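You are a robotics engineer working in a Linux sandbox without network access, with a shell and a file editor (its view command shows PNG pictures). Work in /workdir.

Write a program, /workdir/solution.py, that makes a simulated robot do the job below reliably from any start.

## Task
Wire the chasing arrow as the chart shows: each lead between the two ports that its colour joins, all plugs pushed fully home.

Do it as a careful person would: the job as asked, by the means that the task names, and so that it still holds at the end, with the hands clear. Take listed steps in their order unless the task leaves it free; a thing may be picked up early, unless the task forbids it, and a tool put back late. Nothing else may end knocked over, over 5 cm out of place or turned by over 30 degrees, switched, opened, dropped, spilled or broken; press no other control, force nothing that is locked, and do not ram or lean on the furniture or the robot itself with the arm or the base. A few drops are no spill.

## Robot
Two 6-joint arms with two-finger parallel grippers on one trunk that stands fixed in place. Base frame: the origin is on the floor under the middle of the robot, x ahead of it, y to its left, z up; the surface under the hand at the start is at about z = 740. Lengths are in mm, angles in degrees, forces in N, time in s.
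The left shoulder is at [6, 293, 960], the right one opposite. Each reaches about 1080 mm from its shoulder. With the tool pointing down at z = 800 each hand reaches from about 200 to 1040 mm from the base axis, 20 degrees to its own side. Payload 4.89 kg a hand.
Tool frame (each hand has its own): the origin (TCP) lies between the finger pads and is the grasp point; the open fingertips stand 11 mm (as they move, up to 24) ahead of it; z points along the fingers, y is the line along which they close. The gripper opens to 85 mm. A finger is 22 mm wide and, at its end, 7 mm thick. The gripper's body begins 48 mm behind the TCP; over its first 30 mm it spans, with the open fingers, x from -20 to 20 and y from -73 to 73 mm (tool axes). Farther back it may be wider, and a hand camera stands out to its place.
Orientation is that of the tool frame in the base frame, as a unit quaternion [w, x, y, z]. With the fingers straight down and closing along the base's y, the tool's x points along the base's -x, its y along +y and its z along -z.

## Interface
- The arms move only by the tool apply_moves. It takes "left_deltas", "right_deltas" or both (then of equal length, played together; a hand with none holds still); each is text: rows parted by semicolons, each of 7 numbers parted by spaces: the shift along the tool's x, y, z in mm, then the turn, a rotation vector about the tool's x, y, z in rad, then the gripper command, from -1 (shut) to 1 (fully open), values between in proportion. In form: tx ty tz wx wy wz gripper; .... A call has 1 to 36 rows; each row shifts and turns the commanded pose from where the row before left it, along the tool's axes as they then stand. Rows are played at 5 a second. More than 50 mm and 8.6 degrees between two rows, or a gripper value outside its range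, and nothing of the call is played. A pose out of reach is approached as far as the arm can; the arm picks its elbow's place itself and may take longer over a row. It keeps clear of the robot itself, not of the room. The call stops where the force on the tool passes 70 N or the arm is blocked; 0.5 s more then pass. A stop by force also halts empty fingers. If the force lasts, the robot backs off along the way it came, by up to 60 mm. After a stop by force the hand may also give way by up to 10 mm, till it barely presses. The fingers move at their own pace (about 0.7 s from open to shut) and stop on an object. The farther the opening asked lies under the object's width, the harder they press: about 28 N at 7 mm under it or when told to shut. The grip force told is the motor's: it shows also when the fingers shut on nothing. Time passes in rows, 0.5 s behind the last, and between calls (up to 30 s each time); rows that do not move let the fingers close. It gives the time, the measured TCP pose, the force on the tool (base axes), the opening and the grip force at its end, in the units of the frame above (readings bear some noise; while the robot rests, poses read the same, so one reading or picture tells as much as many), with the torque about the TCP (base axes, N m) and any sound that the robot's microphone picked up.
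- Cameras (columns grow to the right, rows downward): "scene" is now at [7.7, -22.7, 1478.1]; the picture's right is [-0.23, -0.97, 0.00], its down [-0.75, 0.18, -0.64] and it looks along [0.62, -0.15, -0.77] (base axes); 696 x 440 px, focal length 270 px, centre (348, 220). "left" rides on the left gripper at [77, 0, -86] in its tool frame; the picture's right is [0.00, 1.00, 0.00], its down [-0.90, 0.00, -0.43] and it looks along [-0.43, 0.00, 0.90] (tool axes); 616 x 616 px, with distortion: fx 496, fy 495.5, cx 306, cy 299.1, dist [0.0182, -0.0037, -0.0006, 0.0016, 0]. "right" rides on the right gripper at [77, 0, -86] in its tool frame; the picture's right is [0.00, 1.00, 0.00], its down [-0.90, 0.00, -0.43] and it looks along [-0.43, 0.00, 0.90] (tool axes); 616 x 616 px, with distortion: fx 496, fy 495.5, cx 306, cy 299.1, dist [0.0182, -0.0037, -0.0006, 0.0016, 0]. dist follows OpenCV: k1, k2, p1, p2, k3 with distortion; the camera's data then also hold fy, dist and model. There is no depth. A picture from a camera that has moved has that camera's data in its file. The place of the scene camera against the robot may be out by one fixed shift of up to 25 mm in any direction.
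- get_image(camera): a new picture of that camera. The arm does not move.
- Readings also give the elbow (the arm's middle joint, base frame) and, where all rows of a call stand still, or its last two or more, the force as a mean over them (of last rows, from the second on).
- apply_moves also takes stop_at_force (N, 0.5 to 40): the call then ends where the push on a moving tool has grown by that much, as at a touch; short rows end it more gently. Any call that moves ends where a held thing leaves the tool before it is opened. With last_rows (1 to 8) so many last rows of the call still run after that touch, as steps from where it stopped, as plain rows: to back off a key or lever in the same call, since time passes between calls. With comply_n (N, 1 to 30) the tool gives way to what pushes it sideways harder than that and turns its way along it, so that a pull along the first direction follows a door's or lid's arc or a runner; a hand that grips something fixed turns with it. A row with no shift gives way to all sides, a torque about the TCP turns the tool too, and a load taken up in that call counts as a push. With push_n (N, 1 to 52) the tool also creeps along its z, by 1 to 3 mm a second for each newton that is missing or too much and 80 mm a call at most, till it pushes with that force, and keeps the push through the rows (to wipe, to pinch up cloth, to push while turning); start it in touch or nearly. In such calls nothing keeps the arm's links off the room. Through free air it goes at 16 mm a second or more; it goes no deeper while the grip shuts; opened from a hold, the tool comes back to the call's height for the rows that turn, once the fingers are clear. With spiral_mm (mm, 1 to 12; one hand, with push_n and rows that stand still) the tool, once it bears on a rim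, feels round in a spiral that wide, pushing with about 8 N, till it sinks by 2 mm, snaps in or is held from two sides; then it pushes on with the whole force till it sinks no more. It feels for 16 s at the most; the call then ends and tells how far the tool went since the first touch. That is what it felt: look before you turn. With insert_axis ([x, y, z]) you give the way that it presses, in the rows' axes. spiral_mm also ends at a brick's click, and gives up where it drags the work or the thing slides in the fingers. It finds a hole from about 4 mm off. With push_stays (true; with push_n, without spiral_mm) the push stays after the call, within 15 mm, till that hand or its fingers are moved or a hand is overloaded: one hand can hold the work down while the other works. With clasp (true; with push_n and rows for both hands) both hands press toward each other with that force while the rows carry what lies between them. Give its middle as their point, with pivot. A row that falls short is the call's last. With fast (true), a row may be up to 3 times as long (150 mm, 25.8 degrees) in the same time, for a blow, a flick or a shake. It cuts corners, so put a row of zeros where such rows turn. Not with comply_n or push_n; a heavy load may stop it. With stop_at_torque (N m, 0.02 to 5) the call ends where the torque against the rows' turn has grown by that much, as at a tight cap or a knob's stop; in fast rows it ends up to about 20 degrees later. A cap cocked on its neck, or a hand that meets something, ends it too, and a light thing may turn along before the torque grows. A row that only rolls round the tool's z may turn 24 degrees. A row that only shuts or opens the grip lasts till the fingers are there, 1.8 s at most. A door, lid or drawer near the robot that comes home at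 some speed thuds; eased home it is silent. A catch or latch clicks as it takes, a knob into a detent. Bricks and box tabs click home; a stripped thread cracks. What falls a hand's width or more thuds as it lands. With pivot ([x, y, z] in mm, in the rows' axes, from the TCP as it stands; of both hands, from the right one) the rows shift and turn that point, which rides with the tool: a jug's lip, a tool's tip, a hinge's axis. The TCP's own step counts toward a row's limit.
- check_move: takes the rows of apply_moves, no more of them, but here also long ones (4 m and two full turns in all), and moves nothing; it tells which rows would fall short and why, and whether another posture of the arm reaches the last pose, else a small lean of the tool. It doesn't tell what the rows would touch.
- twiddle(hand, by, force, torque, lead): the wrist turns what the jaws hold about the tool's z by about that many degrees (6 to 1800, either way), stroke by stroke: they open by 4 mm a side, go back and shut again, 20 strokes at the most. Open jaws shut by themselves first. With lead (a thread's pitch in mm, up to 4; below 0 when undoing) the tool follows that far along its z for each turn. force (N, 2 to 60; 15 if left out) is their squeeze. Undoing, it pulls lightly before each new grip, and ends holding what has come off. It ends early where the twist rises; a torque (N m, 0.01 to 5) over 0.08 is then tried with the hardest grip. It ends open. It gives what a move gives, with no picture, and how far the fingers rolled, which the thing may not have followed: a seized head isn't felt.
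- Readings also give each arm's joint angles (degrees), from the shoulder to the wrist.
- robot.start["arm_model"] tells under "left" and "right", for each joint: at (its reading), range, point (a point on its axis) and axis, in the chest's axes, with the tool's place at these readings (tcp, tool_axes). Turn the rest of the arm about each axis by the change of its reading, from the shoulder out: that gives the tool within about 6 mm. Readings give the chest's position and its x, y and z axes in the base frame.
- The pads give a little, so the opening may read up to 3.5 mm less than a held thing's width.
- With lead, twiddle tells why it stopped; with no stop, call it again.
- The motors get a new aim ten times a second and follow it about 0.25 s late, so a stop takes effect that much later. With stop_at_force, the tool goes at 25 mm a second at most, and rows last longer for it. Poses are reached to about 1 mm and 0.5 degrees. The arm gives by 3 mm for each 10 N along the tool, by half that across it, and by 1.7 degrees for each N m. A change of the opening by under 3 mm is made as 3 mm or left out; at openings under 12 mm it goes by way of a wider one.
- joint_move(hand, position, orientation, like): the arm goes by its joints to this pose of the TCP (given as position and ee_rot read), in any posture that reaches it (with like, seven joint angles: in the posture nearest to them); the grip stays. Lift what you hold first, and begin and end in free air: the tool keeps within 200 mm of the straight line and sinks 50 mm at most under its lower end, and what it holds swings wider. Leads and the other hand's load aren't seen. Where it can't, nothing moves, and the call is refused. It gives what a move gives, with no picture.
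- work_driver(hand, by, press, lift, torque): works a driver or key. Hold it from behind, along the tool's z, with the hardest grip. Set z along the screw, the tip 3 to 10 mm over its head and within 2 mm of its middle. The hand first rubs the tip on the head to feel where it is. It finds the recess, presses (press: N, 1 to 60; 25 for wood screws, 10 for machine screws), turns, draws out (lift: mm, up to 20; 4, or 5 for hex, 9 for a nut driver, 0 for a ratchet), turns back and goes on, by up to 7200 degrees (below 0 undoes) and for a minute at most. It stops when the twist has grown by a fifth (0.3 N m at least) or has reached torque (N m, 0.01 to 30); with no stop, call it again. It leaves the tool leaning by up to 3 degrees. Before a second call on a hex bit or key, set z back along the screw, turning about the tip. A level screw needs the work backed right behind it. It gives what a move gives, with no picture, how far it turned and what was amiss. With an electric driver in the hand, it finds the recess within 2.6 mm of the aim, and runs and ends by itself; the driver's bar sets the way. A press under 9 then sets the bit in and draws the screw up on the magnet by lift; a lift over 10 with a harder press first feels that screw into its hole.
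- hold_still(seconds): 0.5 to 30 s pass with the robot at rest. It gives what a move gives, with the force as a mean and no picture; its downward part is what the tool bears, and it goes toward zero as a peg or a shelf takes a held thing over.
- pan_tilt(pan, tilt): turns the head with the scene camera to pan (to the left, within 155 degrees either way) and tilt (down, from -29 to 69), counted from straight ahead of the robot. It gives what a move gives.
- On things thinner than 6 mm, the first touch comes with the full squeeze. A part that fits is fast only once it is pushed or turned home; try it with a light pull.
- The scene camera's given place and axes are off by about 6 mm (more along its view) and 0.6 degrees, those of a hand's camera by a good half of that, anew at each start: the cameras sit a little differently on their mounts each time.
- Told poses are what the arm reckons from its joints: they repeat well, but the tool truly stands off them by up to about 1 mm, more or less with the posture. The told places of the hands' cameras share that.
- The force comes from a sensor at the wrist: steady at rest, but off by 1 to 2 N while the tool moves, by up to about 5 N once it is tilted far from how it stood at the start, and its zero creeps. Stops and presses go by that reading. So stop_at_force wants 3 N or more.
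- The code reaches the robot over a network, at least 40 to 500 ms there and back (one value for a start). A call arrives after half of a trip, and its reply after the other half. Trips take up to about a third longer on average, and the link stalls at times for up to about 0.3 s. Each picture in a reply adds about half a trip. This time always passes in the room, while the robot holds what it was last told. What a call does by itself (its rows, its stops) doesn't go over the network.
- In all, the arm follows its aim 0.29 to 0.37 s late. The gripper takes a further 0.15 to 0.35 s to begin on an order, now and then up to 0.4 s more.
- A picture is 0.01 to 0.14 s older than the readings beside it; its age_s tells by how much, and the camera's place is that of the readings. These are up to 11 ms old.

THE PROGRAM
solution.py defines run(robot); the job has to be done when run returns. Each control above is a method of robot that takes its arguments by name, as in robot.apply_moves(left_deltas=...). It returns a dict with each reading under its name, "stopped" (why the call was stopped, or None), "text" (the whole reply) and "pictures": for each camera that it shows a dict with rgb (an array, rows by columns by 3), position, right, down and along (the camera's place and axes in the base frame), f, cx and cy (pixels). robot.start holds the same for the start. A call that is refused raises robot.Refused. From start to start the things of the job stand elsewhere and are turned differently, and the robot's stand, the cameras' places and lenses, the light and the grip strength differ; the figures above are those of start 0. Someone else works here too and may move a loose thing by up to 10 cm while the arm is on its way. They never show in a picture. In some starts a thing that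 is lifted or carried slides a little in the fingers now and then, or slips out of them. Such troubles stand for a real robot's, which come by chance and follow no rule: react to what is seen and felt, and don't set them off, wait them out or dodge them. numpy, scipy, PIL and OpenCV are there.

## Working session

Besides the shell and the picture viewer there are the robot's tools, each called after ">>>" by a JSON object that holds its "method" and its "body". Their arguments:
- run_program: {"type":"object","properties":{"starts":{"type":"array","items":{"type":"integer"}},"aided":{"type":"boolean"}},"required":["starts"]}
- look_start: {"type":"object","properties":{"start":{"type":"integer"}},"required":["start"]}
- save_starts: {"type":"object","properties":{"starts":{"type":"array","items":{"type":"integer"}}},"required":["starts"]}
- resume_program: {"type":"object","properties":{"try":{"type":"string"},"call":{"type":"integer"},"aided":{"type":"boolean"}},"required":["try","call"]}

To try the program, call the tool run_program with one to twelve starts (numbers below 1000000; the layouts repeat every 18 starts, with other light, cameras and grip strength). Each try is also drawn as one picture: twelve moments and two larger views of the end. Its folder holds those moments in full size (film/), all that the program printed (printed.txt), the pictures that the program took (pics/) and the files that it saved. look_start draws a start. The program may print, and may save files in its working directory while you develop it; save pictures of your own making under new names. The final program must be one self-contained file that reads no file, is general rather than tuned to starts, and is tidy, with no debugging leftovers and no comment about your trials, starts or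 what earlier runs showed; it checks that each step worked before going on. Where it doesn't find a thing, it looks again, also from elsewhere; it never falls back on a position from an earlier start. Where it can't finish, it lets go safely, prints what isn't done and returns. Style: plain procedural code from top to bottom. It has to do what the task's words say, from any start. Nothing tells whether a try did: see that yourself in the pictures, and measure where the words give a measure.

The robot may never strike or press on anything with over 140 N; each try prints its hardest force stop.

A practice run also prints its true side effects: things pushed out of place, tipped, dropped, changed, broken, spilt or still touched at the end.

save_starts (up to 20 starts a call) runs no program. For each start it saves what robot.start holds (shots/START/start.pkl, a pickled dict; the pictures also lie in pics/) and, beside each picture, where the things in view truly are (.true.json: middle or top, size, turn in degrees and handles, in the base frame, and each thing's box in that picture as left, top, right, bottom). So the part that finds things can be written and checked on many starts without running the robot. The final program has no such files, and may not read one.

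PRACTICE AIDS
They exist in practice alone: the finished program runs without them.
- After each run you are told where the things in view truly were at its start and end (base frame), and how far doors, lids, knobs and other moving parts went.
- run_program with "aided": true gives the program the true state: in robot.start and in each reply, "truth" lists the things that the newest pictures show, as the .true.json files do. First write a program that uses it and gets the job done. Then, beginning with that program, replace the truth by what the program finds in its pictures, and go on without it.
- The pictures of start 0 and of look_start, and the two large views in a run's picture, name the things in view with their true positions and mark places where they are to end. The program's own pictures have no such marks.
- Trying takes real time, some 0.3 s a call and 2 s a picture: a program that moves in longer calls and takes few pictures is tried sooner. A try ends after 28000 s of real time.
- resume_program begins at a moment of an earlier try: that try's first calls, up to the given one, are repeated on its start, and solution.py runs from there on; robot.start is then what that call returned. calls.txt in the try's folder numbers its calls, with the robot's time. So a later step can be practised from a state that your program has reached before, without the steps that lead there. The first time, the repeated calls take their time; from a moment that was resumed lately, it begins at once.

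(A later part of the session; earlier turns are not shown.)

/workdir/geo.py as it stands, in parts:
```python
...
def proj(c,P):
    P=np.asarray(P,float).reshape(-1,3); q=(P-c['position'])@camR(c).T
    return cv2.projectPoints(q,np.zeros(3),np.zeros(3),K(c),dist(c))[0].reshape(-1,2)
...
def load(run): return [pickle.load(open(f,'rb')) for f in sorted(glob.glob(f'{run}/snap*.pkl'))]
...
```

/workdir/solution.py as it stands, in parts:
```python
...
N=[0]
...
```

```bash
cd /workdir; python3 -c "
import json,pickle
for s in (0,18,36,54,5,23,41):
    d=pickle.load(open(f'shots/{s}/start.pkl','rb'))
    t=json.load(open(f'shots/{s}/pics/000_scene.true.json'))['things']
    print(s,d['left_position'],' | '.join(f\"{x['name'][:3]} {int(x['centre'][0])},{int(x['centre'][1])},{int(x['centre'][2])} y{int(x['yaw'])}\" for x in t if 'plug' in x['name']))
"
cat > t_col.py <<'EOF'
from geo import *
import json
rows=[]
for s in range(58):
    d=pickle.load(open(f'shots/{s}/start.pkl','rb'))
    tiles={}
    for h in ('left','right'):
        c=d['pictures'][h]
        for t in json.load(open(f'shots/{s}/pics/000_{h}.true.json'))['things']:
            if 'plug' not in t['name'] or 'box' not in t: continue
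            uv=proj(c,t['centre'])[0]
            if not(30<uv[0]<586 and 20<uv[1]<360): continue
            a=np.radians(t['yaw']+90); e=np.array([np.cos(a),np.sin(a),0]); n=np.array([-e[1],e[0],0])
            ss,tt=np.meshgrid(np.arange(-40,35,.8),np.arange(-16,16,.8))
            P=np.array(t['centre'])+ss[...,None]*e+tt[...,None]*n+[0,0,3]
            m=proj(c,P.reshape(-1,3)).astype(np.float32).reshape(ss.shape+(2,))
            tiles.setdefault(t['name'],cv2.remap(c['rgb'],m[...,0],m[...,1],cv2.INTER_LINEAR))
    z=np.zeros((40,94,3),np.uint8)
    rows.append(np.hstack([tiles.get(k+' plug',z) for k in ('red','yellow','green','blue','black')]))
rows+=[rows[0]*0]*2
cv2.imwrite('v/a.png',np.hstack([np.vstack(rows[i:i+20]) for i in (0,20,40)])[:,:,::-1])
EOF
python3 t_col.py
```

```text
0 [555.9, 64.7, 1074.3] yel 446,97,746 y7 | yel 503,-412,746 y-174 | blu 531,66,746 y9 | blu 604,-441,746 y-172 | red 627,-3,746 y3 | red 651,-515,746 y-178 | gre 677,-51,746 y7 | gre 744,-559,746 y-172 | bla 611,181,746 y-62 | bla 653,101,746 y-62
18 [553.0, 90.9, 1097.4] yel 446,97,746 y7 | yel 503,-412,746 y-174 | blu 531,66,746 y9 | blu 604,-441,746 y-172 | red 627,-3,746 y3 | red 651,-515,746 y-178 | gre 677,-51,746 y7 | gre 744,-559,746 y-173 | bla 611,180,746 y-62 | bla 653,101,746 y-62
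36 [552.7, 93.3, 1044.4] yel 446,97,746 y7 | yel 503,-412,746 y-174 | blu 531,66,746 y9 | blu 604,-441,746 y-172 | red 627,-3,746 y3 | red 651,-515,746 y-178 | gre 677,-51,746 y7 | gre 744,-559,746 y-172 | bla 611,181,746 y-62 | bla 653,101,746 y-62
54 [550.0, 108.0, 1056.6] yel 446,97,746 y7 | yel 503,-412,746 y-174 | blu 531,66,746 y9 | blu 604,-441,746 y-172 | red 627,-3,746 y3 | red 651,-515,746 y-178 | gre 677,-51,746 y7 | gre 744,-559,746 y-172 | bla 611,181,746 y-62 | bla 653,101,746 y-62
5 [582.3, 330.5, 1031.3] yel 613,290,746 y-5 | yel 563,-220,746 y174 | blu 667,212,746 y-6 | blu 606,-297,746 y173 | red 845,255,746 y11 | red 731,-219,746 y-175 | gre 783,173,746 y0 | gre 805,-339,746 y-177 | bla 719,354,746 y-97 | bla 708,264,746 y-97
23 [529.1, 279.5, 1069.6] yel 613,290,746 y-5 | yel 563,-220,746 y174 | blu 668,212,746 y-6 | blu 606,-297,746 y173 | red 845,255,746 y11 | red 731,-219,746 y-175 | gre 783,173,746 y0 | gre 805,-339,746 y-177 | bla 719,353,746 y-97 | bla 708,264,746 y-97
41 [517.6, 215.2, 1074.6] yel 613,290,746 y-5 | yel 563,-220,746 y174 | blu 668,212,746 y-6 | blu 606,-297,746 y173 | red 845,255,746 y11 | red 731,-219,746 y-175 | gre 783,173,746 y0 | gre 805,-339,746 y-177 | bla 719,353,746 y-97 | bla 708,264,746 y-97
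```

View /workdir/v/a.png

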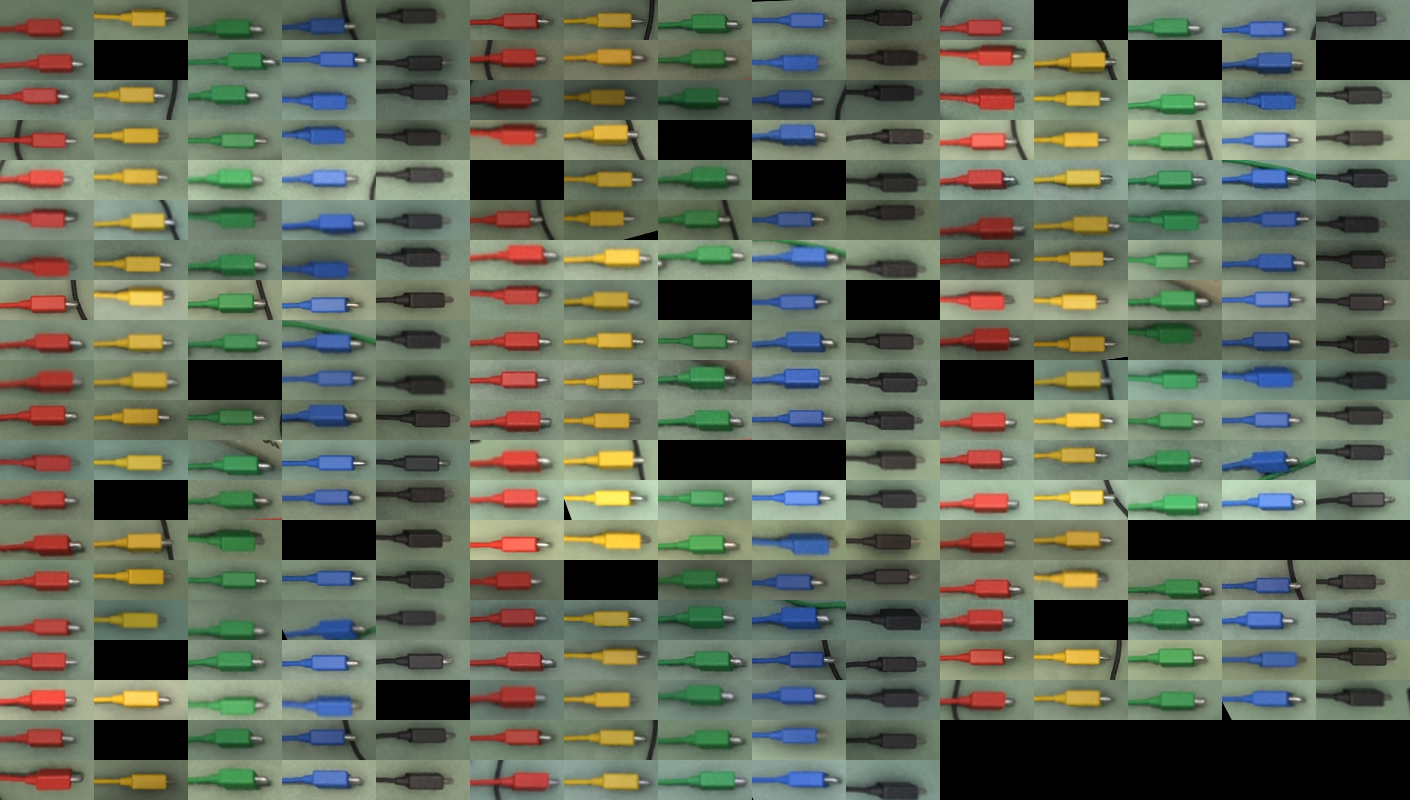

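```bash
cd /workdir; cat > p1_base.py <<'EOF'
"""Wire the chasing arrow as its chart shows.

The hand cameras find the ports, are calibrated on them and read the chart. Then each plug is
found on the bench, taken from above, carried to its port, pushed home and checked.
Lengths are in mm, angles in degrees, forces in N.
"""
import cv2
import numpy as np
from scipy import ndimage
from scipy.optimize import least_squares, minimize
from scipy.spatial.transform import Rotation

HANDS = ("left", "right")
COLOURS = ("black", "red", "yellow", "green", "blue")
PORTS = ("OUT", "IN", "1", "2", "3", "4", "A", "B", "C", "D")  # from left to right
BOX_PORTS = {"power": ("OUT",), "flasher": ("IN", "1", "2", "3", "4"), "arrow": ("A", "B", "C", "D")}
PORT_PITCH = {"flasher": (0, 55, 91, 127, 163), "arrow": (0, 60, 120, 180)}

BENCH_Z = 740.0       # nominal; the ports give the measured height
PORT_HEIGHT = 28.0    # of a port's middle above the bench
HOLE_RADIUS = 3.2
HALF_LENGTH = 13.7    # of a plug's square body
HALF_WIDTH = 6.0
PIN_LENGTH = 9.2
CONE_LENGTH = 9.5
FINGERTIP = 24.0      # ahead of the TCP when the fingers are nearly shut
SHUT = 0.0
OPEN = 85.0
UP = np.array([0.0, 0.0, 1.0])

arms = {}   # per hand: commanded position, yaw, tilt and gap, and the camera's mount error
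bench = {}  # measured: the ports, the bench's height, the direction of the row of boxes
latest = {}  # the robot's last readings


class Unfinished(Exception):
    """The job cannot be carried on."""


# ---------------------------------------------------------------- moving

def heading(yaw):
    return np.array([np.cos(np.radians(yaw)), np.sin(np.radians(yaw)), 0.0])


def wrap(angle):
    return (angle + 180.0) % 360.0 - 180.0


def tool_axes(yaw, tilt):
    """Fingers down, leaning forward by tilt, with the hand camera looking toward yaw."""
    return Rotation.from_euler("ZY", [yaw, -tilt], degrees=True).as_matrix() @ np.diag([-1.0, 1.0, -1.0])


def measured(hand):
    w, x, y, z = latest[hand + "_ee_rot"]
    return np.array(latest[hand + "_position"], float), Rotation.from_quat([x, y, z, w]).as_matrix()


def adopt_measured(hand):
    """Take the measured pose as the commanded one."""
    arm = arms[hand]
    arm["at"], axes = measured(hand)
    yaw = np.degrees(np.arctan2(-axes[0, 1], axes[1, 1]))
    arm["yaw"] += wrap(yaw - arm["yaw"])
    arm["tilt"] = np.degrees(np.arctan2(axes[:, 2] @ heading(yaw), -axes[2, 2]))


def rows_to(hand, at, yaw, tilt, gap, count):
    arm = arms[hand]
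    rows, before = [], tool_axes(arm["yaw"], arm["tilt"])
    for share in np.arange(1, count + 1) / count:
        after = tool_axes(arm["yaw"] + share * (yaw - arm["yaw"]), arm["tilt"] + share * (tilt - arm["tilt"]))
        shift = before.T @ (at - arm["at"]) / count
        rows.append([*shift, *Rotation.from_matrix(before.T @ after).as_rotvec(), 2 * gap / OPEN - 1])
        before = after
    return rows


def as_text(rows):
    return "; ".join(" ".join(f"{value:.5f}" for value in row) for row in rows)


def move(robot, hand, at=None, yaw=None, tilt=None, gap=None, step=45.0, rest=0, **options):
    """Go in a straight line; what is left out stays as it is. True if nothing stopped the move."""
    arm = arms[hand]
    at = arm["at"] if at is None else np.array(at, float)
    yaw = arm["yaw"] if yaw is None else yaw
    tilt = arm["tilt"] if tilt is None else tilt
    gap = arm["gap"] if gap is None else gap
    turn = np.hypot(yaw - arm["yaw"], tilt - arm["tilt"])
    count = int(np.ceil(max(1.0, np.linalg.norm(at - arm["at"]) / step, turn / 8.0)))
    rows = rows_to(hand, at, yaw, tilt, gap, count)
    rows += [[0.0] * 6 + rows[-1][6:]] * rest
    start_yaw = arm["yaw"]
    arm.update(at=at, yaw=yaw, tilt=tilt, gap=gap)
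    for first in range(0, len(rows), 36):
        latest.update(robot.apply_moves(**{hand + "_deltas": as_text(rows[first:first + 36])}, **options))
        if latest["stopped"]:
            arm["yaw"] = (start_yaw + yaw) / 2
            adopt_measured(hand)
            return False
    return True


# ---------------------------------------------------------------- cameras

def with_mount(picture, mount):
    """The picture's camera, corrected by a shift and a turn in its own axes."""
    axes = np.array([picture["right"], picture["down"], picture["along"]], float).T
    matrix = np.array([[picture["f"], 0, picture["cx"]], [0, picture["fy"], picture["cy"]], [0, 0, 1.0]])
    return {"rgb": picture["rgb"], "picture": picture, "matrix": matrix, "dist": np.array(picture["dist"], float),
            "at": np.array(picture["position"], float) + axes @ mount[:3],
            "axes": axes @ Rotation.from_rotvec(mount[3:], degrees=True).as_matrix()}


def snap(robot, hand):
    view = with_mount(robot.get_image(camera=hand)["pictures"][hand], arms[hand]["mount"])
    view["tool"] = measured(hand)
    view["gap"] = latest[hand + "_finger_gap"]
    return view


def project(view, points):
    """Pixels of points (any shape ending in 3)."""
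    local = (np.asarray(points, float) - view["at"]) @ view["axes"]
    depth = np.maximum(local[..., 2], 1e-3)
    x, y = np.clip(local[..., 0] / depth, -1.5, 1.5), np.clip(local[..., 1] / depth, -1.5, 1.5)
    k1, k2, p1, p2, k3 = view["dist"]
    r2 = x * x + y * y
    radial = 1 + r2 * (k1 + r2 * (k2 + r2 * k3))
    u = x * radial + 2 * p1 * x * y + p2 * (r2 + 2 * x * x)
    v = y * radial + p1 * (r2 + 2 * y * y) + 2 * p2 * x * y
    matrix = view["matrix"]
    return np.stack([matrix[0, 0] * u + matrix[0, 2], matrix[1, 1] * v + matrix[1, 2]], -1)


def on_level(view, pixels, z):
    """Where the rays through the pixels meet the level z."""
    flat = cv2.undistortPoints(np.array(pixels, float).reshape(-1, 1, 2), view["matrix"], view["dist"])[:, 0]
    rays = np.c_[flat, np.ones(len(flat))] @ view["axes"].T
    return view["at"] + rays * ((z - view["at"][2]) / np.minimum(rays[:, 2], -1e-6))[:, None]


def sample(view, image, points):
    """The image's values at a grid of points; zero outside the picture."""
    pixels = project(view, points).astype(np.float32)
    return cv2.remap(image, pixels[..., 0], pixels[..., 1], cv2.INTER_LINEAR)


def grey(view):
    if "grey" not in view:
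        view["grey"] = cv2.GaussianBlur(view["rgb"].astype(np.float32).mean(2), (0, 0), 0.6)
    return view["grey"]


# ---------------------------------------------------------------- ports and chart

def ring_near(view, point, reach):
    """Look for a port's dark hole in its light ring around the point: its pixel and a score."""
    pitch, half = 0.2, 28
    span = np.arange(-half - int(reach / pitch), half + int(reach / pitch) + 1) * pitch
    points = point + span[None, :, None] * heading(bench["yaw"] + 90) + span[:, None, None] * UP
    patch = sample(view, grey(view), points)
    radius = np.hypot(*np.mgrid[-half:half + 1, -half:half + 1]) * pitch
    pattern = np.clip((radius - HOLE_RADIUS) * 0.8 + 0.5, 0, 1).astype(np.float32)
    inside = radius < half * pitch
    scores = np.nan_to_num(cv2.matchTemplate(patch, pattern, cv2.TM_CCOEFF_NORMED, mask=inside.astype(np.float32)),
                           nan=0.0, posinf=0.0, neginf=0.0)
    row, col = np.unravel_index(scores.argmax(), scores.shape)
    found = patch[row:row + 2 * half + 1, col:col + 2 * half + 1]
    clear = found[radius < 2].mean() < 0.7 * found[inside & (radius > 4.2)].mean() and found.min() > 0
    return project(view, points[row + half, col + half]), float(scores[row, col]) * clear


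def find_rings(view):
    """All that looks like a port, placed at the ports' height: rows of x, y, z and score."""
    dark = cv2.GaussianBlur(grey(view), (0, 0), 1.3)
    dark = 1 - dark / (cv2.GaussianBlur(grey(view), (0, 0), 3.5) + 3)
    rows, cols = np.nonzero((dark == ndimage.maximum_filter(dark, 5)) & (dark > 0.1))
    rings = []
    for point in on_level(view, np.c_[cols, rows], bench["z"] + PORT_HEIGHT):
        if np.linalg.norm(point - view["at"]) < 850:
            pixel, score = ring_near(view, point, 1.5)
            if score > 0.75:
                rings.append([*on_level(view, pixel, point[2])[0], score])
    return np.array(rings).reshape(-1, 4)


def match_row(rings, pitch):
    """The rings that stand in a row at the given distances, from left to right, or None."""
    best, best_score = None, 0.82
    shares = np.array(pitch)[:, None] / pitch[-1]
    for first in rings[:, :3]:
        for last in rings[:, :3]:
            span = last - first
            if abs(np.linalg.norm(span) / pitch[-1] - 1) > 0.05 or -span[1] < 0.85 * pitch[-1]:
                continue
            apart = np.linalg.norm((first + shares * span)[:, None] - rings[None, :, :3], axis=2)
            chosen = rings[apart.argmin(1)]
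            if apart.min(1).max() < 3 and chosen[:, 3].mean() > best_score:
                best, best_score = chosen[:, :3], chosen[:, 3].mean()
    return best


def set_row():
    """The row's direction and the bench's height, from the ports known so far."""
    points = np.array(list(bench["ports"].values()))
    bench["yaw"] = -np.degrees(np.arctan(np.polyfit(points[:, 1], points[:, 0], 1)[0]))
    bench["z"] = points[:, 2].mean() - PORT_HEIGHT


def beside(port, ahead, left, height):
    """A point placed from a port along the row's axes, at a height above the bench."""
    point = bench["ports"][port] + ahead * heading(bench["yaw"]) + left * heading(bench["yaw"] + 90)
    return np.array([point[0], point[1], bench["z"] + height])


def note_ports(view):
    """Add the boxes that this view shows to the known ports."""
    ports, rings = bench["ports"], find_rings(view)
    for box, pitch in PORT_PITCH.items():
        row = match_row(rings, pitch)
        if row is not None:
            ports.update(zip(BOX_PORTS[box], row))
    if "IN" in ports and len(rings):
        along = (ports["IN"] - ports["4"]) / np.linalg.norm(ports["IN"] - ports["4"])
        left = (rings[:, :3] - ports["IN"]) @ along
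        off = np.linalg.norm(rings[:, :3] - ports["IN"] - left[:, None] * along, axis=1)
        scores = rings[:, 3] * (left > 70) * (left < 320) * (off < 12)
        if scores.max() > 0.82:
            ports["OUT"] = rings[scores.argmax(), :3]


def find_ports(robot):
    """Look along the bench from a safe height until all three boxes are found."""
    needs = {"left": BOX_PORTS["power"] + BOX_PORTS["flasher"], "right": BOX_PORTS["arrow"]}
    lanes = {"left": (130, 280, 0), "right": (-330, -200, -460)}
    for hand in HANDS:
        move(robot, hand, [arms[hand]["at"][0], arms[hand]["at"][1], 1030], gap=OPEN)
    for hand in HANDS:
        for x, y in [(x, y) for x in (520, 620, 430) for y in lanes[hand]]:
            move(robot, hand, [x, y, 980], 0, 32, rest=1)
            note_ports(snap(robot, hand))
            if all(port in bench["ports"] for port in needs[hand]):
                break
        else:
            raise Unfinished("the boxes' ports were not found")
        move(robot, hand, [480, 250 if hand == "left" else -450, 1030], 0, 10)
    set_row()


def adjust(views, names, mount):
    """Fit the camera's mount error and the named ports to the rings seen in the views."""
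    points = np.array([bench["ports"][name] for name in names])
    for reach in (11, 3):
        seen = []
        for view in views:
            view = with_mount(view["picture"], mount)
            for index, point in enumerate(points):
                col, row = project(view, point)
                if 25 < col < 591 and 25 < row < 345:
                    pixel, score = ring_near(view, point, reach)
                    if score > 0.88:
                        seen.append((view["picture"], index, pixel))
        if not seen:
            return mount, points, np.zeros(len(names)), np.inf
        prior = points.ravel()

        def misses(x):
            errors = [project(with_mount(picture, x[:6]), x[6 + 3 * i:9 + 3 * i]) - pixel for picture, i, pixel in seen]
            return np.r_[np.ravel(errors), x[:3] / 30, x[3:6] / 3, (x[6:] - prior) / 300]

        fit = least_squares(misses, np.r_[mount, prior], loss="soft_l1", f_scale=0.5)
        mount, points = fit.x[:6], fit.x[6:].reshape(-1, 3)
    counts = np.bincount([index for _, index, _ in seen], minlength=len(names))
    return mount, points, counts, np.median(np.abs(fit.fun[:2 * len(seen)]))


def calibrate(robot, hand, names):
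    """Look at the hand's ports from several sides; this fixes both them and the camera's mount."""
    middle = names[len(names) // 2]
    poses = [(middle, -90, 15, 140, 0, 28), (middle, -65, -35, 145, 40, 20), (middle, -55, 15, 205, 0, 0),
             (middle, -65, 65, 145, -40, 20), (names[0], -60, -60, 170, 15, 8), (names[0], -150, -60, 130, 0, 42),
             (names[0], -85, -10, 140, -25, 25)]
    views = []
    for nudge in (0, 25, -25):
        for port, ahead, left, height, yaw, tilt in poses:
            move(robot, hand, beside(port, ahead, left + nudge, height), bench["yaw"] + yaw, tilt, rest=1)
            views.append(snap(robot, hand))
        mount, points, counts, error = adjust(views, names, arms[hand]["mount"])
        if counts.min() >= 3 and error < 0.5:
            arms[hand]["mount"] = mount
            bench["ports"].update(zip(names, points))
            return
    raise Unfinished(f"the {hand} camera could not measure its ports")


def chart_strokes(view):
    """The colours of the chart's ten lines where they leave the ports, from left to right, or None."""
    lean = heading(bench["yaw"]) * 0.5 + UP * 0.866
    points = (beside("IN", 80, 0, 0) + np.arange(90, 320.0)[:, None, None] * lean
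              - np.arange(-300, 300.0)[None, :, None] * heading(bench["yaw"] + 90))
    image = sample(view, cv2.GaussianBlur(view["rgb"].astype(np.float32), (0, 0), 0.6), points) + 4
    paper = np.percentile(image[:, 200:400].reshape(-1, 3), 70, axis=0)
    red, green, blue = np.moveaxis(image / paper, -1, 0)
    darkest = np.minimum(np.minimum(red, green), blue)
    level = ndimage.grey_closing(darkest, (1, 21))
    ink = (darkest < 0.62 * level) & (level > 0.6)
    votes = {}
    for row in range(len(ink)):
        labels, count = ndimage.label(ink[row])
        strokes = []
        for (run,) in ndimage.find_objects(labels):
            if run.stop - run.start >= 3:
                r, g, b = (channel[row, run].mean() for channel in (red, green, blue))
                if max(r, g, b) < 1.35 * min(r, g, b):
                    strokes.append("black")
                elif r > 0.9 * g and r > b:
                    strokes.append("red" if r - g > g - b else "yellow")
                else:
                    strokes.append("green" if g > b else "blue")
        if sorted(strokes) == sorted(COLOURS * 2):
            votes[tuple(strokes)] = votes.get(tuple(strokes), 0) + 1
    best = max(votes, key=votes.get, default=None)
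    return best if best and votes[best] >= max(6, 0.7 * sum(votes.values())) else None


def read_chart(robot):
    """For each colour, the two ports that it joins, the left one first."""
    for ahead, left, height, tilt in ((-130, 0, 350, 48), (-70, -50, 320, 50), (-70, 50, 320, 50), (-170, 0, 280, 58)):
        move(robot, "left", beside("IN", ahead, left, height), bench["yaw"], tilt, rest=1)
        strokes = chart_strokes(snap(robot, "left"))
        if strokes:
            return {colour: [port for port, stroke in zip(PORTS, strokes) if stroke == colour] for colour in COLOURS}
    raise Unfinished("the chart could not be read")


def lookout(robot, hand):
    """Go to the place from which the hand's camera overlooks its half of the bench."""
    at = beside("OUT", -140, -40, 410) if hand == "left" else beside("C", -140, 10, 410)
    if np.linalg.norm(at - arms[hand]["at"]) > 1:
        move(robot, hand, at, bench["yaw"], -12, OPEN, rest=1)


def begin(robot):
    latest.update(robot.start)
    bench.update(ports={}, z=BENCH_Z, yaw=0.0)
    for hand in HANDS:
        arms[hand] = {"yaw": 0.0, "gap": OPEN, "mount": np.zeros(6)}
        adopt_measured(hand)
EOF
cat > dev1.py <<'EOF'

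import pickle
_n=[0]
def keep(view,tag):
    pickle.dump({'view':{k:v for k,v in view.items() if k!='grey'},'bench':bench,'arms':arms},open('v_%03d_%s.pkl'%(_n[0],tag),'wb')); _n[0]+=1
def run(robot):
    begin(robot)
    find_ports(robot)
    print({k:v.round(1).tolist() for k,v in bench['ports'].items()},latest['clock'])
    calibrate(robot,'right',PORTS[6:]); lookout(robot,'right')
    calibrate(robot,'left',PORTS[:6]); set_row()
    print({k:v.round(1).tolist() for k,v in bench['ports'].items()},bench['z'],bench['yaw'],[arms[h]['mount'].round(2) for h in HANDS],latest['clock'])
    print(read_chart(robot))
    lookout(robot,'left')
    for h in HANDS: keep(snap(robot,h),h)
EOF
cat p1_base.py dev1.py > solution.py; python3 -c "import solution"
```

```text
(no output)
```

>>> {"method": "run_program", "body": {"starts": [0,1,2,5], "aided": true}}

```text
start 0: the program ran to its end; ended at 74 s after 46 calls; force stops 0; side effects: none; picture: runs/010_start0/film.png
truly, at the start (base frame, mm): yellow lead middle [474.0, -157.0, 742.0]; yellow plug middle [446.0, 97.0, 746.0], turned 7.0 degrees; yellow plug middle [503.0, -412.0, 746.0], turned -174.0 degrees; blue lead middle [567.0, -188.0, 742.0]; blue plug middle [531.0, 66.0, 746.0], turned 9.0 degrees; blue plug middle [604.0, -441.0, 746.0], turned -172.0 degrees; red lead middle [638.0, -259.0, 742.0]; red plug middle [627.0, -3.0, 746.0], turned 3.0 degrees; red plug middle [651.0, -515.0, 746.0], turned -178.0 degrees; green lead middle [711.0, -305.0, 742.0]; green plug middle [677.0, -51.0, 746.0], turned 7.0 degrees; green plug middle [744.0, -559.0, 746.0], turned -172.0 degrees; black lead middle [546.0, 118.0, 742.0]; black plug middle [611.0, 181.0, 746.0], turned -62.0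 degrees; black plug middle [653.0, 101.0, 746.0], turned -62.0 degrees
truly, at the end (base frame, mm): yellow lead middle [474.0, -157.0, 742.0]; yellow plug middle [446.0, 97.0, 746.0], turned 7.0 degrees; yellow plug middle [503.0, -412.0, 746.0], turned -174.0 degrees; blue lead middle [567.0, -188.0, 742.0]; blue plug middle [531.0, 66.0, 746.0], turned 9.0 degrees; blue plug middle [604.0, -441.0, 746.0], turned -172.0 degrees; red lead middle [638.0, -259.0, 742.0]; red plug middle [627.0, -3.0, 746.0], turned 3.0 degrees; red plug middle [651.0, -515.0, 746.0], turned -178.0 degrees; green lead middle [711.0, -305.0, 742.0]; green plug middle [677.0, -51.0, 746.0], turned 7.0 degrees; green plug middle [744.0, -559.0, 746.0], turned -172.0 degrees; black lead middle [546.0, 118.0, 742.0]; black plug middle [611.0, 181.0, 746.0], turned -62.0 degrees; black plug middle [653.0, 101.0, 746.0], turned -62.0 degrees
{'IN': [757.0, -0.4, 768.0], '1': [756.4, -54.7, 768.0], '2': [756.2, -90.2, 768.0], '3': [756.0, -125.7, 768.0], '4': [755.8, -161.2, 768.0], 'OUT': [757.8, 137.7, 768.0], 'A': [760.3, -309.0, 768.0], 'B': [761.0, -367.5, 768.0], 'C': [761.4, -426.3, 768.0], 'D': [761.9, -485.1, 768.0]} 22.2
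{'IN': [763.2, 5.1, 766.9], '1': [763.1, -49.8, 767.0], '2': [763.1, -85.9, 766.8], '3': [763.1, -122.0, 766.7], '4': [763.0, -157.9, 766.8], 'OUT': [763.2, 144.9, 767.2], 'A': [764.4, -303.9, 767.8], 'B': [764.6, -364.1, 767.7], 'C': [764.6, -424.1, 768.0], 'D': [764.5, -484.3, 768.0]} 739.3053938781658 0.17829411559898914 [array([ 2.63,  1.16,  0.23, -0.17,  0.33, -0.1 ]), array([ 4.39,  0.7 , -7.46, -0.31, -0.05,  0.2 ])] 65.9
{'black': ['OUT', 'IN'], 'red': ['1', 'B'], 'yellow': ['2', 'D'], 'green': ['3', 'A'], 'blue': ['4', 'C']}

start 1: the program ran to its end; ended at 55 s after 42 calls; force stops 0; side effects: none; picture: runs/010_start1/film.png
truly, at the start (base frame, mm): yellow lead middle [473.0, -105.0, 742.0]; yellow plug middle [429.0, 147.0, 746.0], turned 10.0 degrees; yellow plug middle [518.0, -357.0, 746.0], turned -170.0 degrees; blue lead middle [568.0, -219.0, 742.0]; blue plug middle [570.0, 38.0, 746.0], turned 0.0 degrees; blue plug middle [567.0, -475.0, 746.0], turned 179.0 degrees; red lead middle [733.0, -106.0, 743.0]; red plug middle [707.0, 145.0, 746.0], turned 3.0 degrees; red plug middle [701.0, -345.0, 747.0], turned 148.0 degrees; green lead middle [724.0, -244.0, 742.0]; green plug middle [684.0, 7.0, 746.0], turned 6.0 degrees; green plug middle [751.0, -495.0, 746.0], turned 171.0 degrees; black lead middle [515.0, 203.0, 742.0]; black plug middle [615.0, 217.0, 746.0], turned -108.0 degrees; black plug middle [587.0, 131.0, 746.0], turned -108.0 degrees; wiring chart middle [949.0, 140.0, 873.0], turned -90.0 degrees
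truly, at the end (base frame, mm): yellow lead middle [473.0, -105.0, 742.0]; yellow plug middle [429.0, 147.0, 746.0], turned 10.0 degrees; yellow plug middle [518.0, -357.0, 746.0], turned -170.0 degrees; blue lead middle [568.0, -219.0, 742.0]; blue plug middle [570.0, 38.0, 746.0], turned 0.0 degrees; blue plug middle [567.0, -475.0, 746.0], turned 179.0 degrees; red lead middle [733.0, -106.0, 743.0]; red plug middle [707.0, 145.0, 746.0], turned 3.0 degrees; red plug middle [701.0, -345.0, 747.0], turned 148.0 degrees; green lead middle [724.0, -244.0, 742.0]; green plug middle [684.0, 7.0, 746.0], turned 6.0 degrees; green plug middle [751.0, -495.0, 746.0], turned 171.0 degrees; black lead middle [515.0, 203.0, 742.0]; black plug middle [615.0, 217.0, 746.0], turned -108.0 degrees; black plug middle [587.0, 131.0, 746.0], turned -108.0 degrees
{'IN': [761.7, 108.0, 768.0], '1': [761.6, 54.0, 768.0], '2': [761.5, 18.6, 768.0], '3': [761.6, -16.8, 768.0], '4': [761.5, -51.9, 768.0], 'OUT': [761.6, 245.7, 768.0], 'A': [760.9, -208.8, 768.0], 'B': [762.0, -268.4, 768.0], 'C': [762.8, -328.6, 768.0], 'D': [763.9, -388.9, 768.0]} 12.4
{'IN': [764.7, 105.6, 767.6], '1': [764.7, 50.6, 767.6], '2': [764.7, 14.7, 767.6], '3': [764.7, -21.4, 767.8], '4': [764.8, -57.3, 767.8], 'OUT': [765.2, 245.6, 767.2], 'A': [764.9, -204.1, 769.2], 'B': [764.9, -264.1, 769.1], 'C': [764.8, -324.1, 769.1], 'D': [764.7, -384.2, 769.1]} 740.2188031221294 -0.01838450040822736 [array([-0.83, -1.18, -4.36, -0.32, -0.23, -0.05]), array([2.71, 2.41, 2.17, 0.11, 0.16, 0.6 ])] 48.9
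{'black': ['OUT', 'IN'], 'red': ['1', 'B'], 'yellow': ['2', 'D'], 'green': ['3', 'A'], 'blue': ['4', 'C']}

start 2: the program ran to its end; ended at 66 s after 46 calls; force stops 0; side effects: none; picture: runs/010_start2/film.png
truly, at the start (base frame, mm): yellow lead middle [439.0, -181.0, 742.0]; yellow plug middle [505.0, 63.0, 746.0], turned -6.0 degrees; yellow plug middle [388.0, -429.0, 746.0], turned 166.0 degrees; blue lead middle [474.0, -270.0, 743.0]; blue plug middle [434.0, -19.0, 746.0], turned 20.0 degrees; blue plug middle [483.0, -526.0, 746.0], turned -178.0 degrees; red lead middle [565.0, -259.0, 742.0]; red plug middle [541.0, -3.0, 746.0], turned 6.0 degrees; red plug middle [590.0, -514.0, 746.0], turned -175.0 degrees; green lead middle [625.0, -283.0, 742.0]; green plug middle [624.0, -27.0, 746.0], turned 0.0 degrees; green plug middle [625.0, -539.0, 746.0], turned -180.0 degrees; black lead middle [499.0, 130.0, 742.0]; black plug middle [577.0, 187.0, 746.0], turned -75.0 degrees; black plug middle [601.0, 100.0, 746.0], turned -75.0 degrees; wiring chart middle [889.0, 0.0, 873.0], turned -90.0 degrees
truly, at the end (base frame, mm): yellow lead middle [439.0, -181.0, 742.0]; yellow plug middle [505.0, 63.0, 746.0], turned -6.0 degrees; yellow plug middle [388.0, -429.0, 746.0], turned 166.0 degrees; blue lead middle [474.0, -270.0, 743.0]; blue plug middle [434.0, -19.0, 746.0], turned 20.0 degrees; blue plug middle [483.0, -526.0, 746.0], turned -178.0 degrees; red lead middle [565.0, -259.0, 742.0]; red plug middle [541.0, -3.0, 746.0], turned 6.0 degrees; red plug middle [590.0, -514.0, 746.0], turned -175.0 degrees; green lead middle [625.0, -283.0, 742.0]; green plug middle [624.0, -27.0, 746.0], turned 0.0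 degrees; green plug middle [625.0, -539.0, 746.0], turned -180.0 degrees; black lead middle [499.0, 130.0, 742.0]; black plug middle [577.0, 187.0, 746.0], turned -75.0 degrees; black plug middle [601.0, 100.0, 746.0], turned -75.0 degrees
{'IN': [721.7, -1.4, 768.0], '1': [721.8, -57.4, 768.0], '2': [721.8, -93.9, 768.0], '3': [722.1, -130.8, 768.0], '4': [722.1, -167.5, 768.0], 'OUT': [721.4, 141.3, 768.0], 'A': [714.6, -304.2, 768.0], 'B': [714.9, -363.4, 768.0], 'C': [715.5, -422.8, 768.0], 'D': [715.7, -482.2, 768.0]} 20.9
{'IN': [715.1, 5.1, 768.6], '1': [715.4, -50.1, 768.6], '2': [715.4, -86.2, 768.3], '3': [715.5, -122.2, 768.4], '4': [715.6, -158.2, 768.3], 'OUT': [714.9, 144.9, 768.9], 'A': [714.7, -304.8, 768.7], 'B': [714.8, -364.7, 768.5], 'C': [714.9, -424.5, 768.4], 'D': [714.8, -484.3, 768.4]} 740.5077834998867 -0.04655195194840353 [array([ 5.28, -2.17,  1.15,  0.18,  0.1 ,  0.08]), array([-2.99, -0.7 , -5.47, -0.23,  0.27,  0.25])] 59.2
{'black': ['OUT', 'IN'], 'red': ['1', 'B'], 'yellow': ['2', 'D'], 'green': ['3', 'A'], 'blue': ['4', 'C']}

start 5: the program ran to its end; ended at 54 s after 42 calls; force stops 0; side effects: none; picture: runs/010_start5/film.png
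truly, at the start (base frame, mm): yellow lead middle [588.0, 35.0, 742.0]; yellow plug middle [613.0, 290.0, 746.0], turned -5.0 degrees; yellow plug middle [563.0, -220.0, 746.0], turned 174.0 degrees; blue lead middle [636.0, -42.0, 742.0]; blue plug middle [667.0, 212.0, 746.0], turned -6.0 degrees; blue plug middle [606.0, -297.0, 746.0], turned 173.0 degrees; red lead middle [803.0, 16.0, 743.0]; red plug middle [845.0, 255.0, 746.0], turned 11.0 degrees; red plug middle [731.0, -219.0, 746.0], turned -175.0 degrees; green lead middle [791.0, -83.0, 742.0]; green plug middle [783.0, 173.0, 746.0], turned 0.0 degrees; green plug middle [805.0, -339.0, 746.0], turned -177.0 degrees; black lead middle [629.0, 338.0, 742.0]; black plug middle [719.0, 354.0, 746.0], turned -97.0 degrees; black plug middle [708.0, 264.0, 746.0], turned -97.0 degrees
truly, at the end (base frame, mm): yellow lead middle [588.0, 35.0, 742.0]; yellow plug middle [613.0, 290.0, 746.0], turned -5.0 degrees; yellow plug middle [563.0, -220.0, 746.0], turned 174.0 degrees; blue lead middle [636.0, -42.0, 742.0]; blue plug middle [667.0, 212.0, 746.0], turned -6.0 degrees; blue plug middle [606.0, -297.0, 746.0], turned 173.0 degrees; red lead middle [803.0, 16.0, 743.0]; red plug middle [845.0, 255.0, 746.0], turned 11.0 degrees; red plug middle [731.0, -219.0, 746.0], turned -175.0 degrees; green lead middle [791.0, -83.0, 742.0]; green plug middle [783.0, 173.0, 746.0], turned 0.0 degrees; green plug middle [805.0, -339.0, 746.0], turned -177.0 degrees; black lead middle [629.0, 338.0, 742.0]; black plug middle [719.0, 354.0, 746.0], turned -97.0 degrees; black plug middle [708.0, 264.0, 746.0], turned -97.0 degrees
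{'IN': [862.4, 205.8, 768.0], '1': [862.0, 151.4, 768.0], '2': [861.7, 115.8, 768.0], '3': [861.3, 80.3, 768.0], '4': [860.9, 44.7, 768.0], 'OUT': [863.7, 344.8, 768.0], 'A': [864.4, -102.6, 768.0], 'B': [864.6, -163.0, 768.0], 'C': [864.8, -223.4, 768.0], 'D': [865.1, -283.8, 768.0]} 11.8
{'IN': [864.7, 206.0, 769.3], '1': [864.7, 150.9, 769.3], '2': [864.7, 115.0, 769.2], '3': [864.8, 79.1, 769.3], '4': [864.9, 43.0, 769.1], 'OUT': [864.6, 345.8, 769.3], 'A': [865.0, -105.1, 768.8], 'B': [865.0, -165.2, 768.7], 'C': [864.9, -225.4, 768.7], 'D': [864.7, -285.4, 768.7]} 741.0343640538996 0.02409163817078087 [array([-0.12,  1.84, -4.41, -0.04, -0.16, -0.26]), array([-0.98,  0.86,  2.86, -0.07, -0.07,  0.12])] 48.2
{'black': ['OUT', 'IN'], 'red': ['1', 'B'], 'yellow': ['2', 'D'], 'green': ['3', 'A'], 'blue': ['4', 'C']}
```

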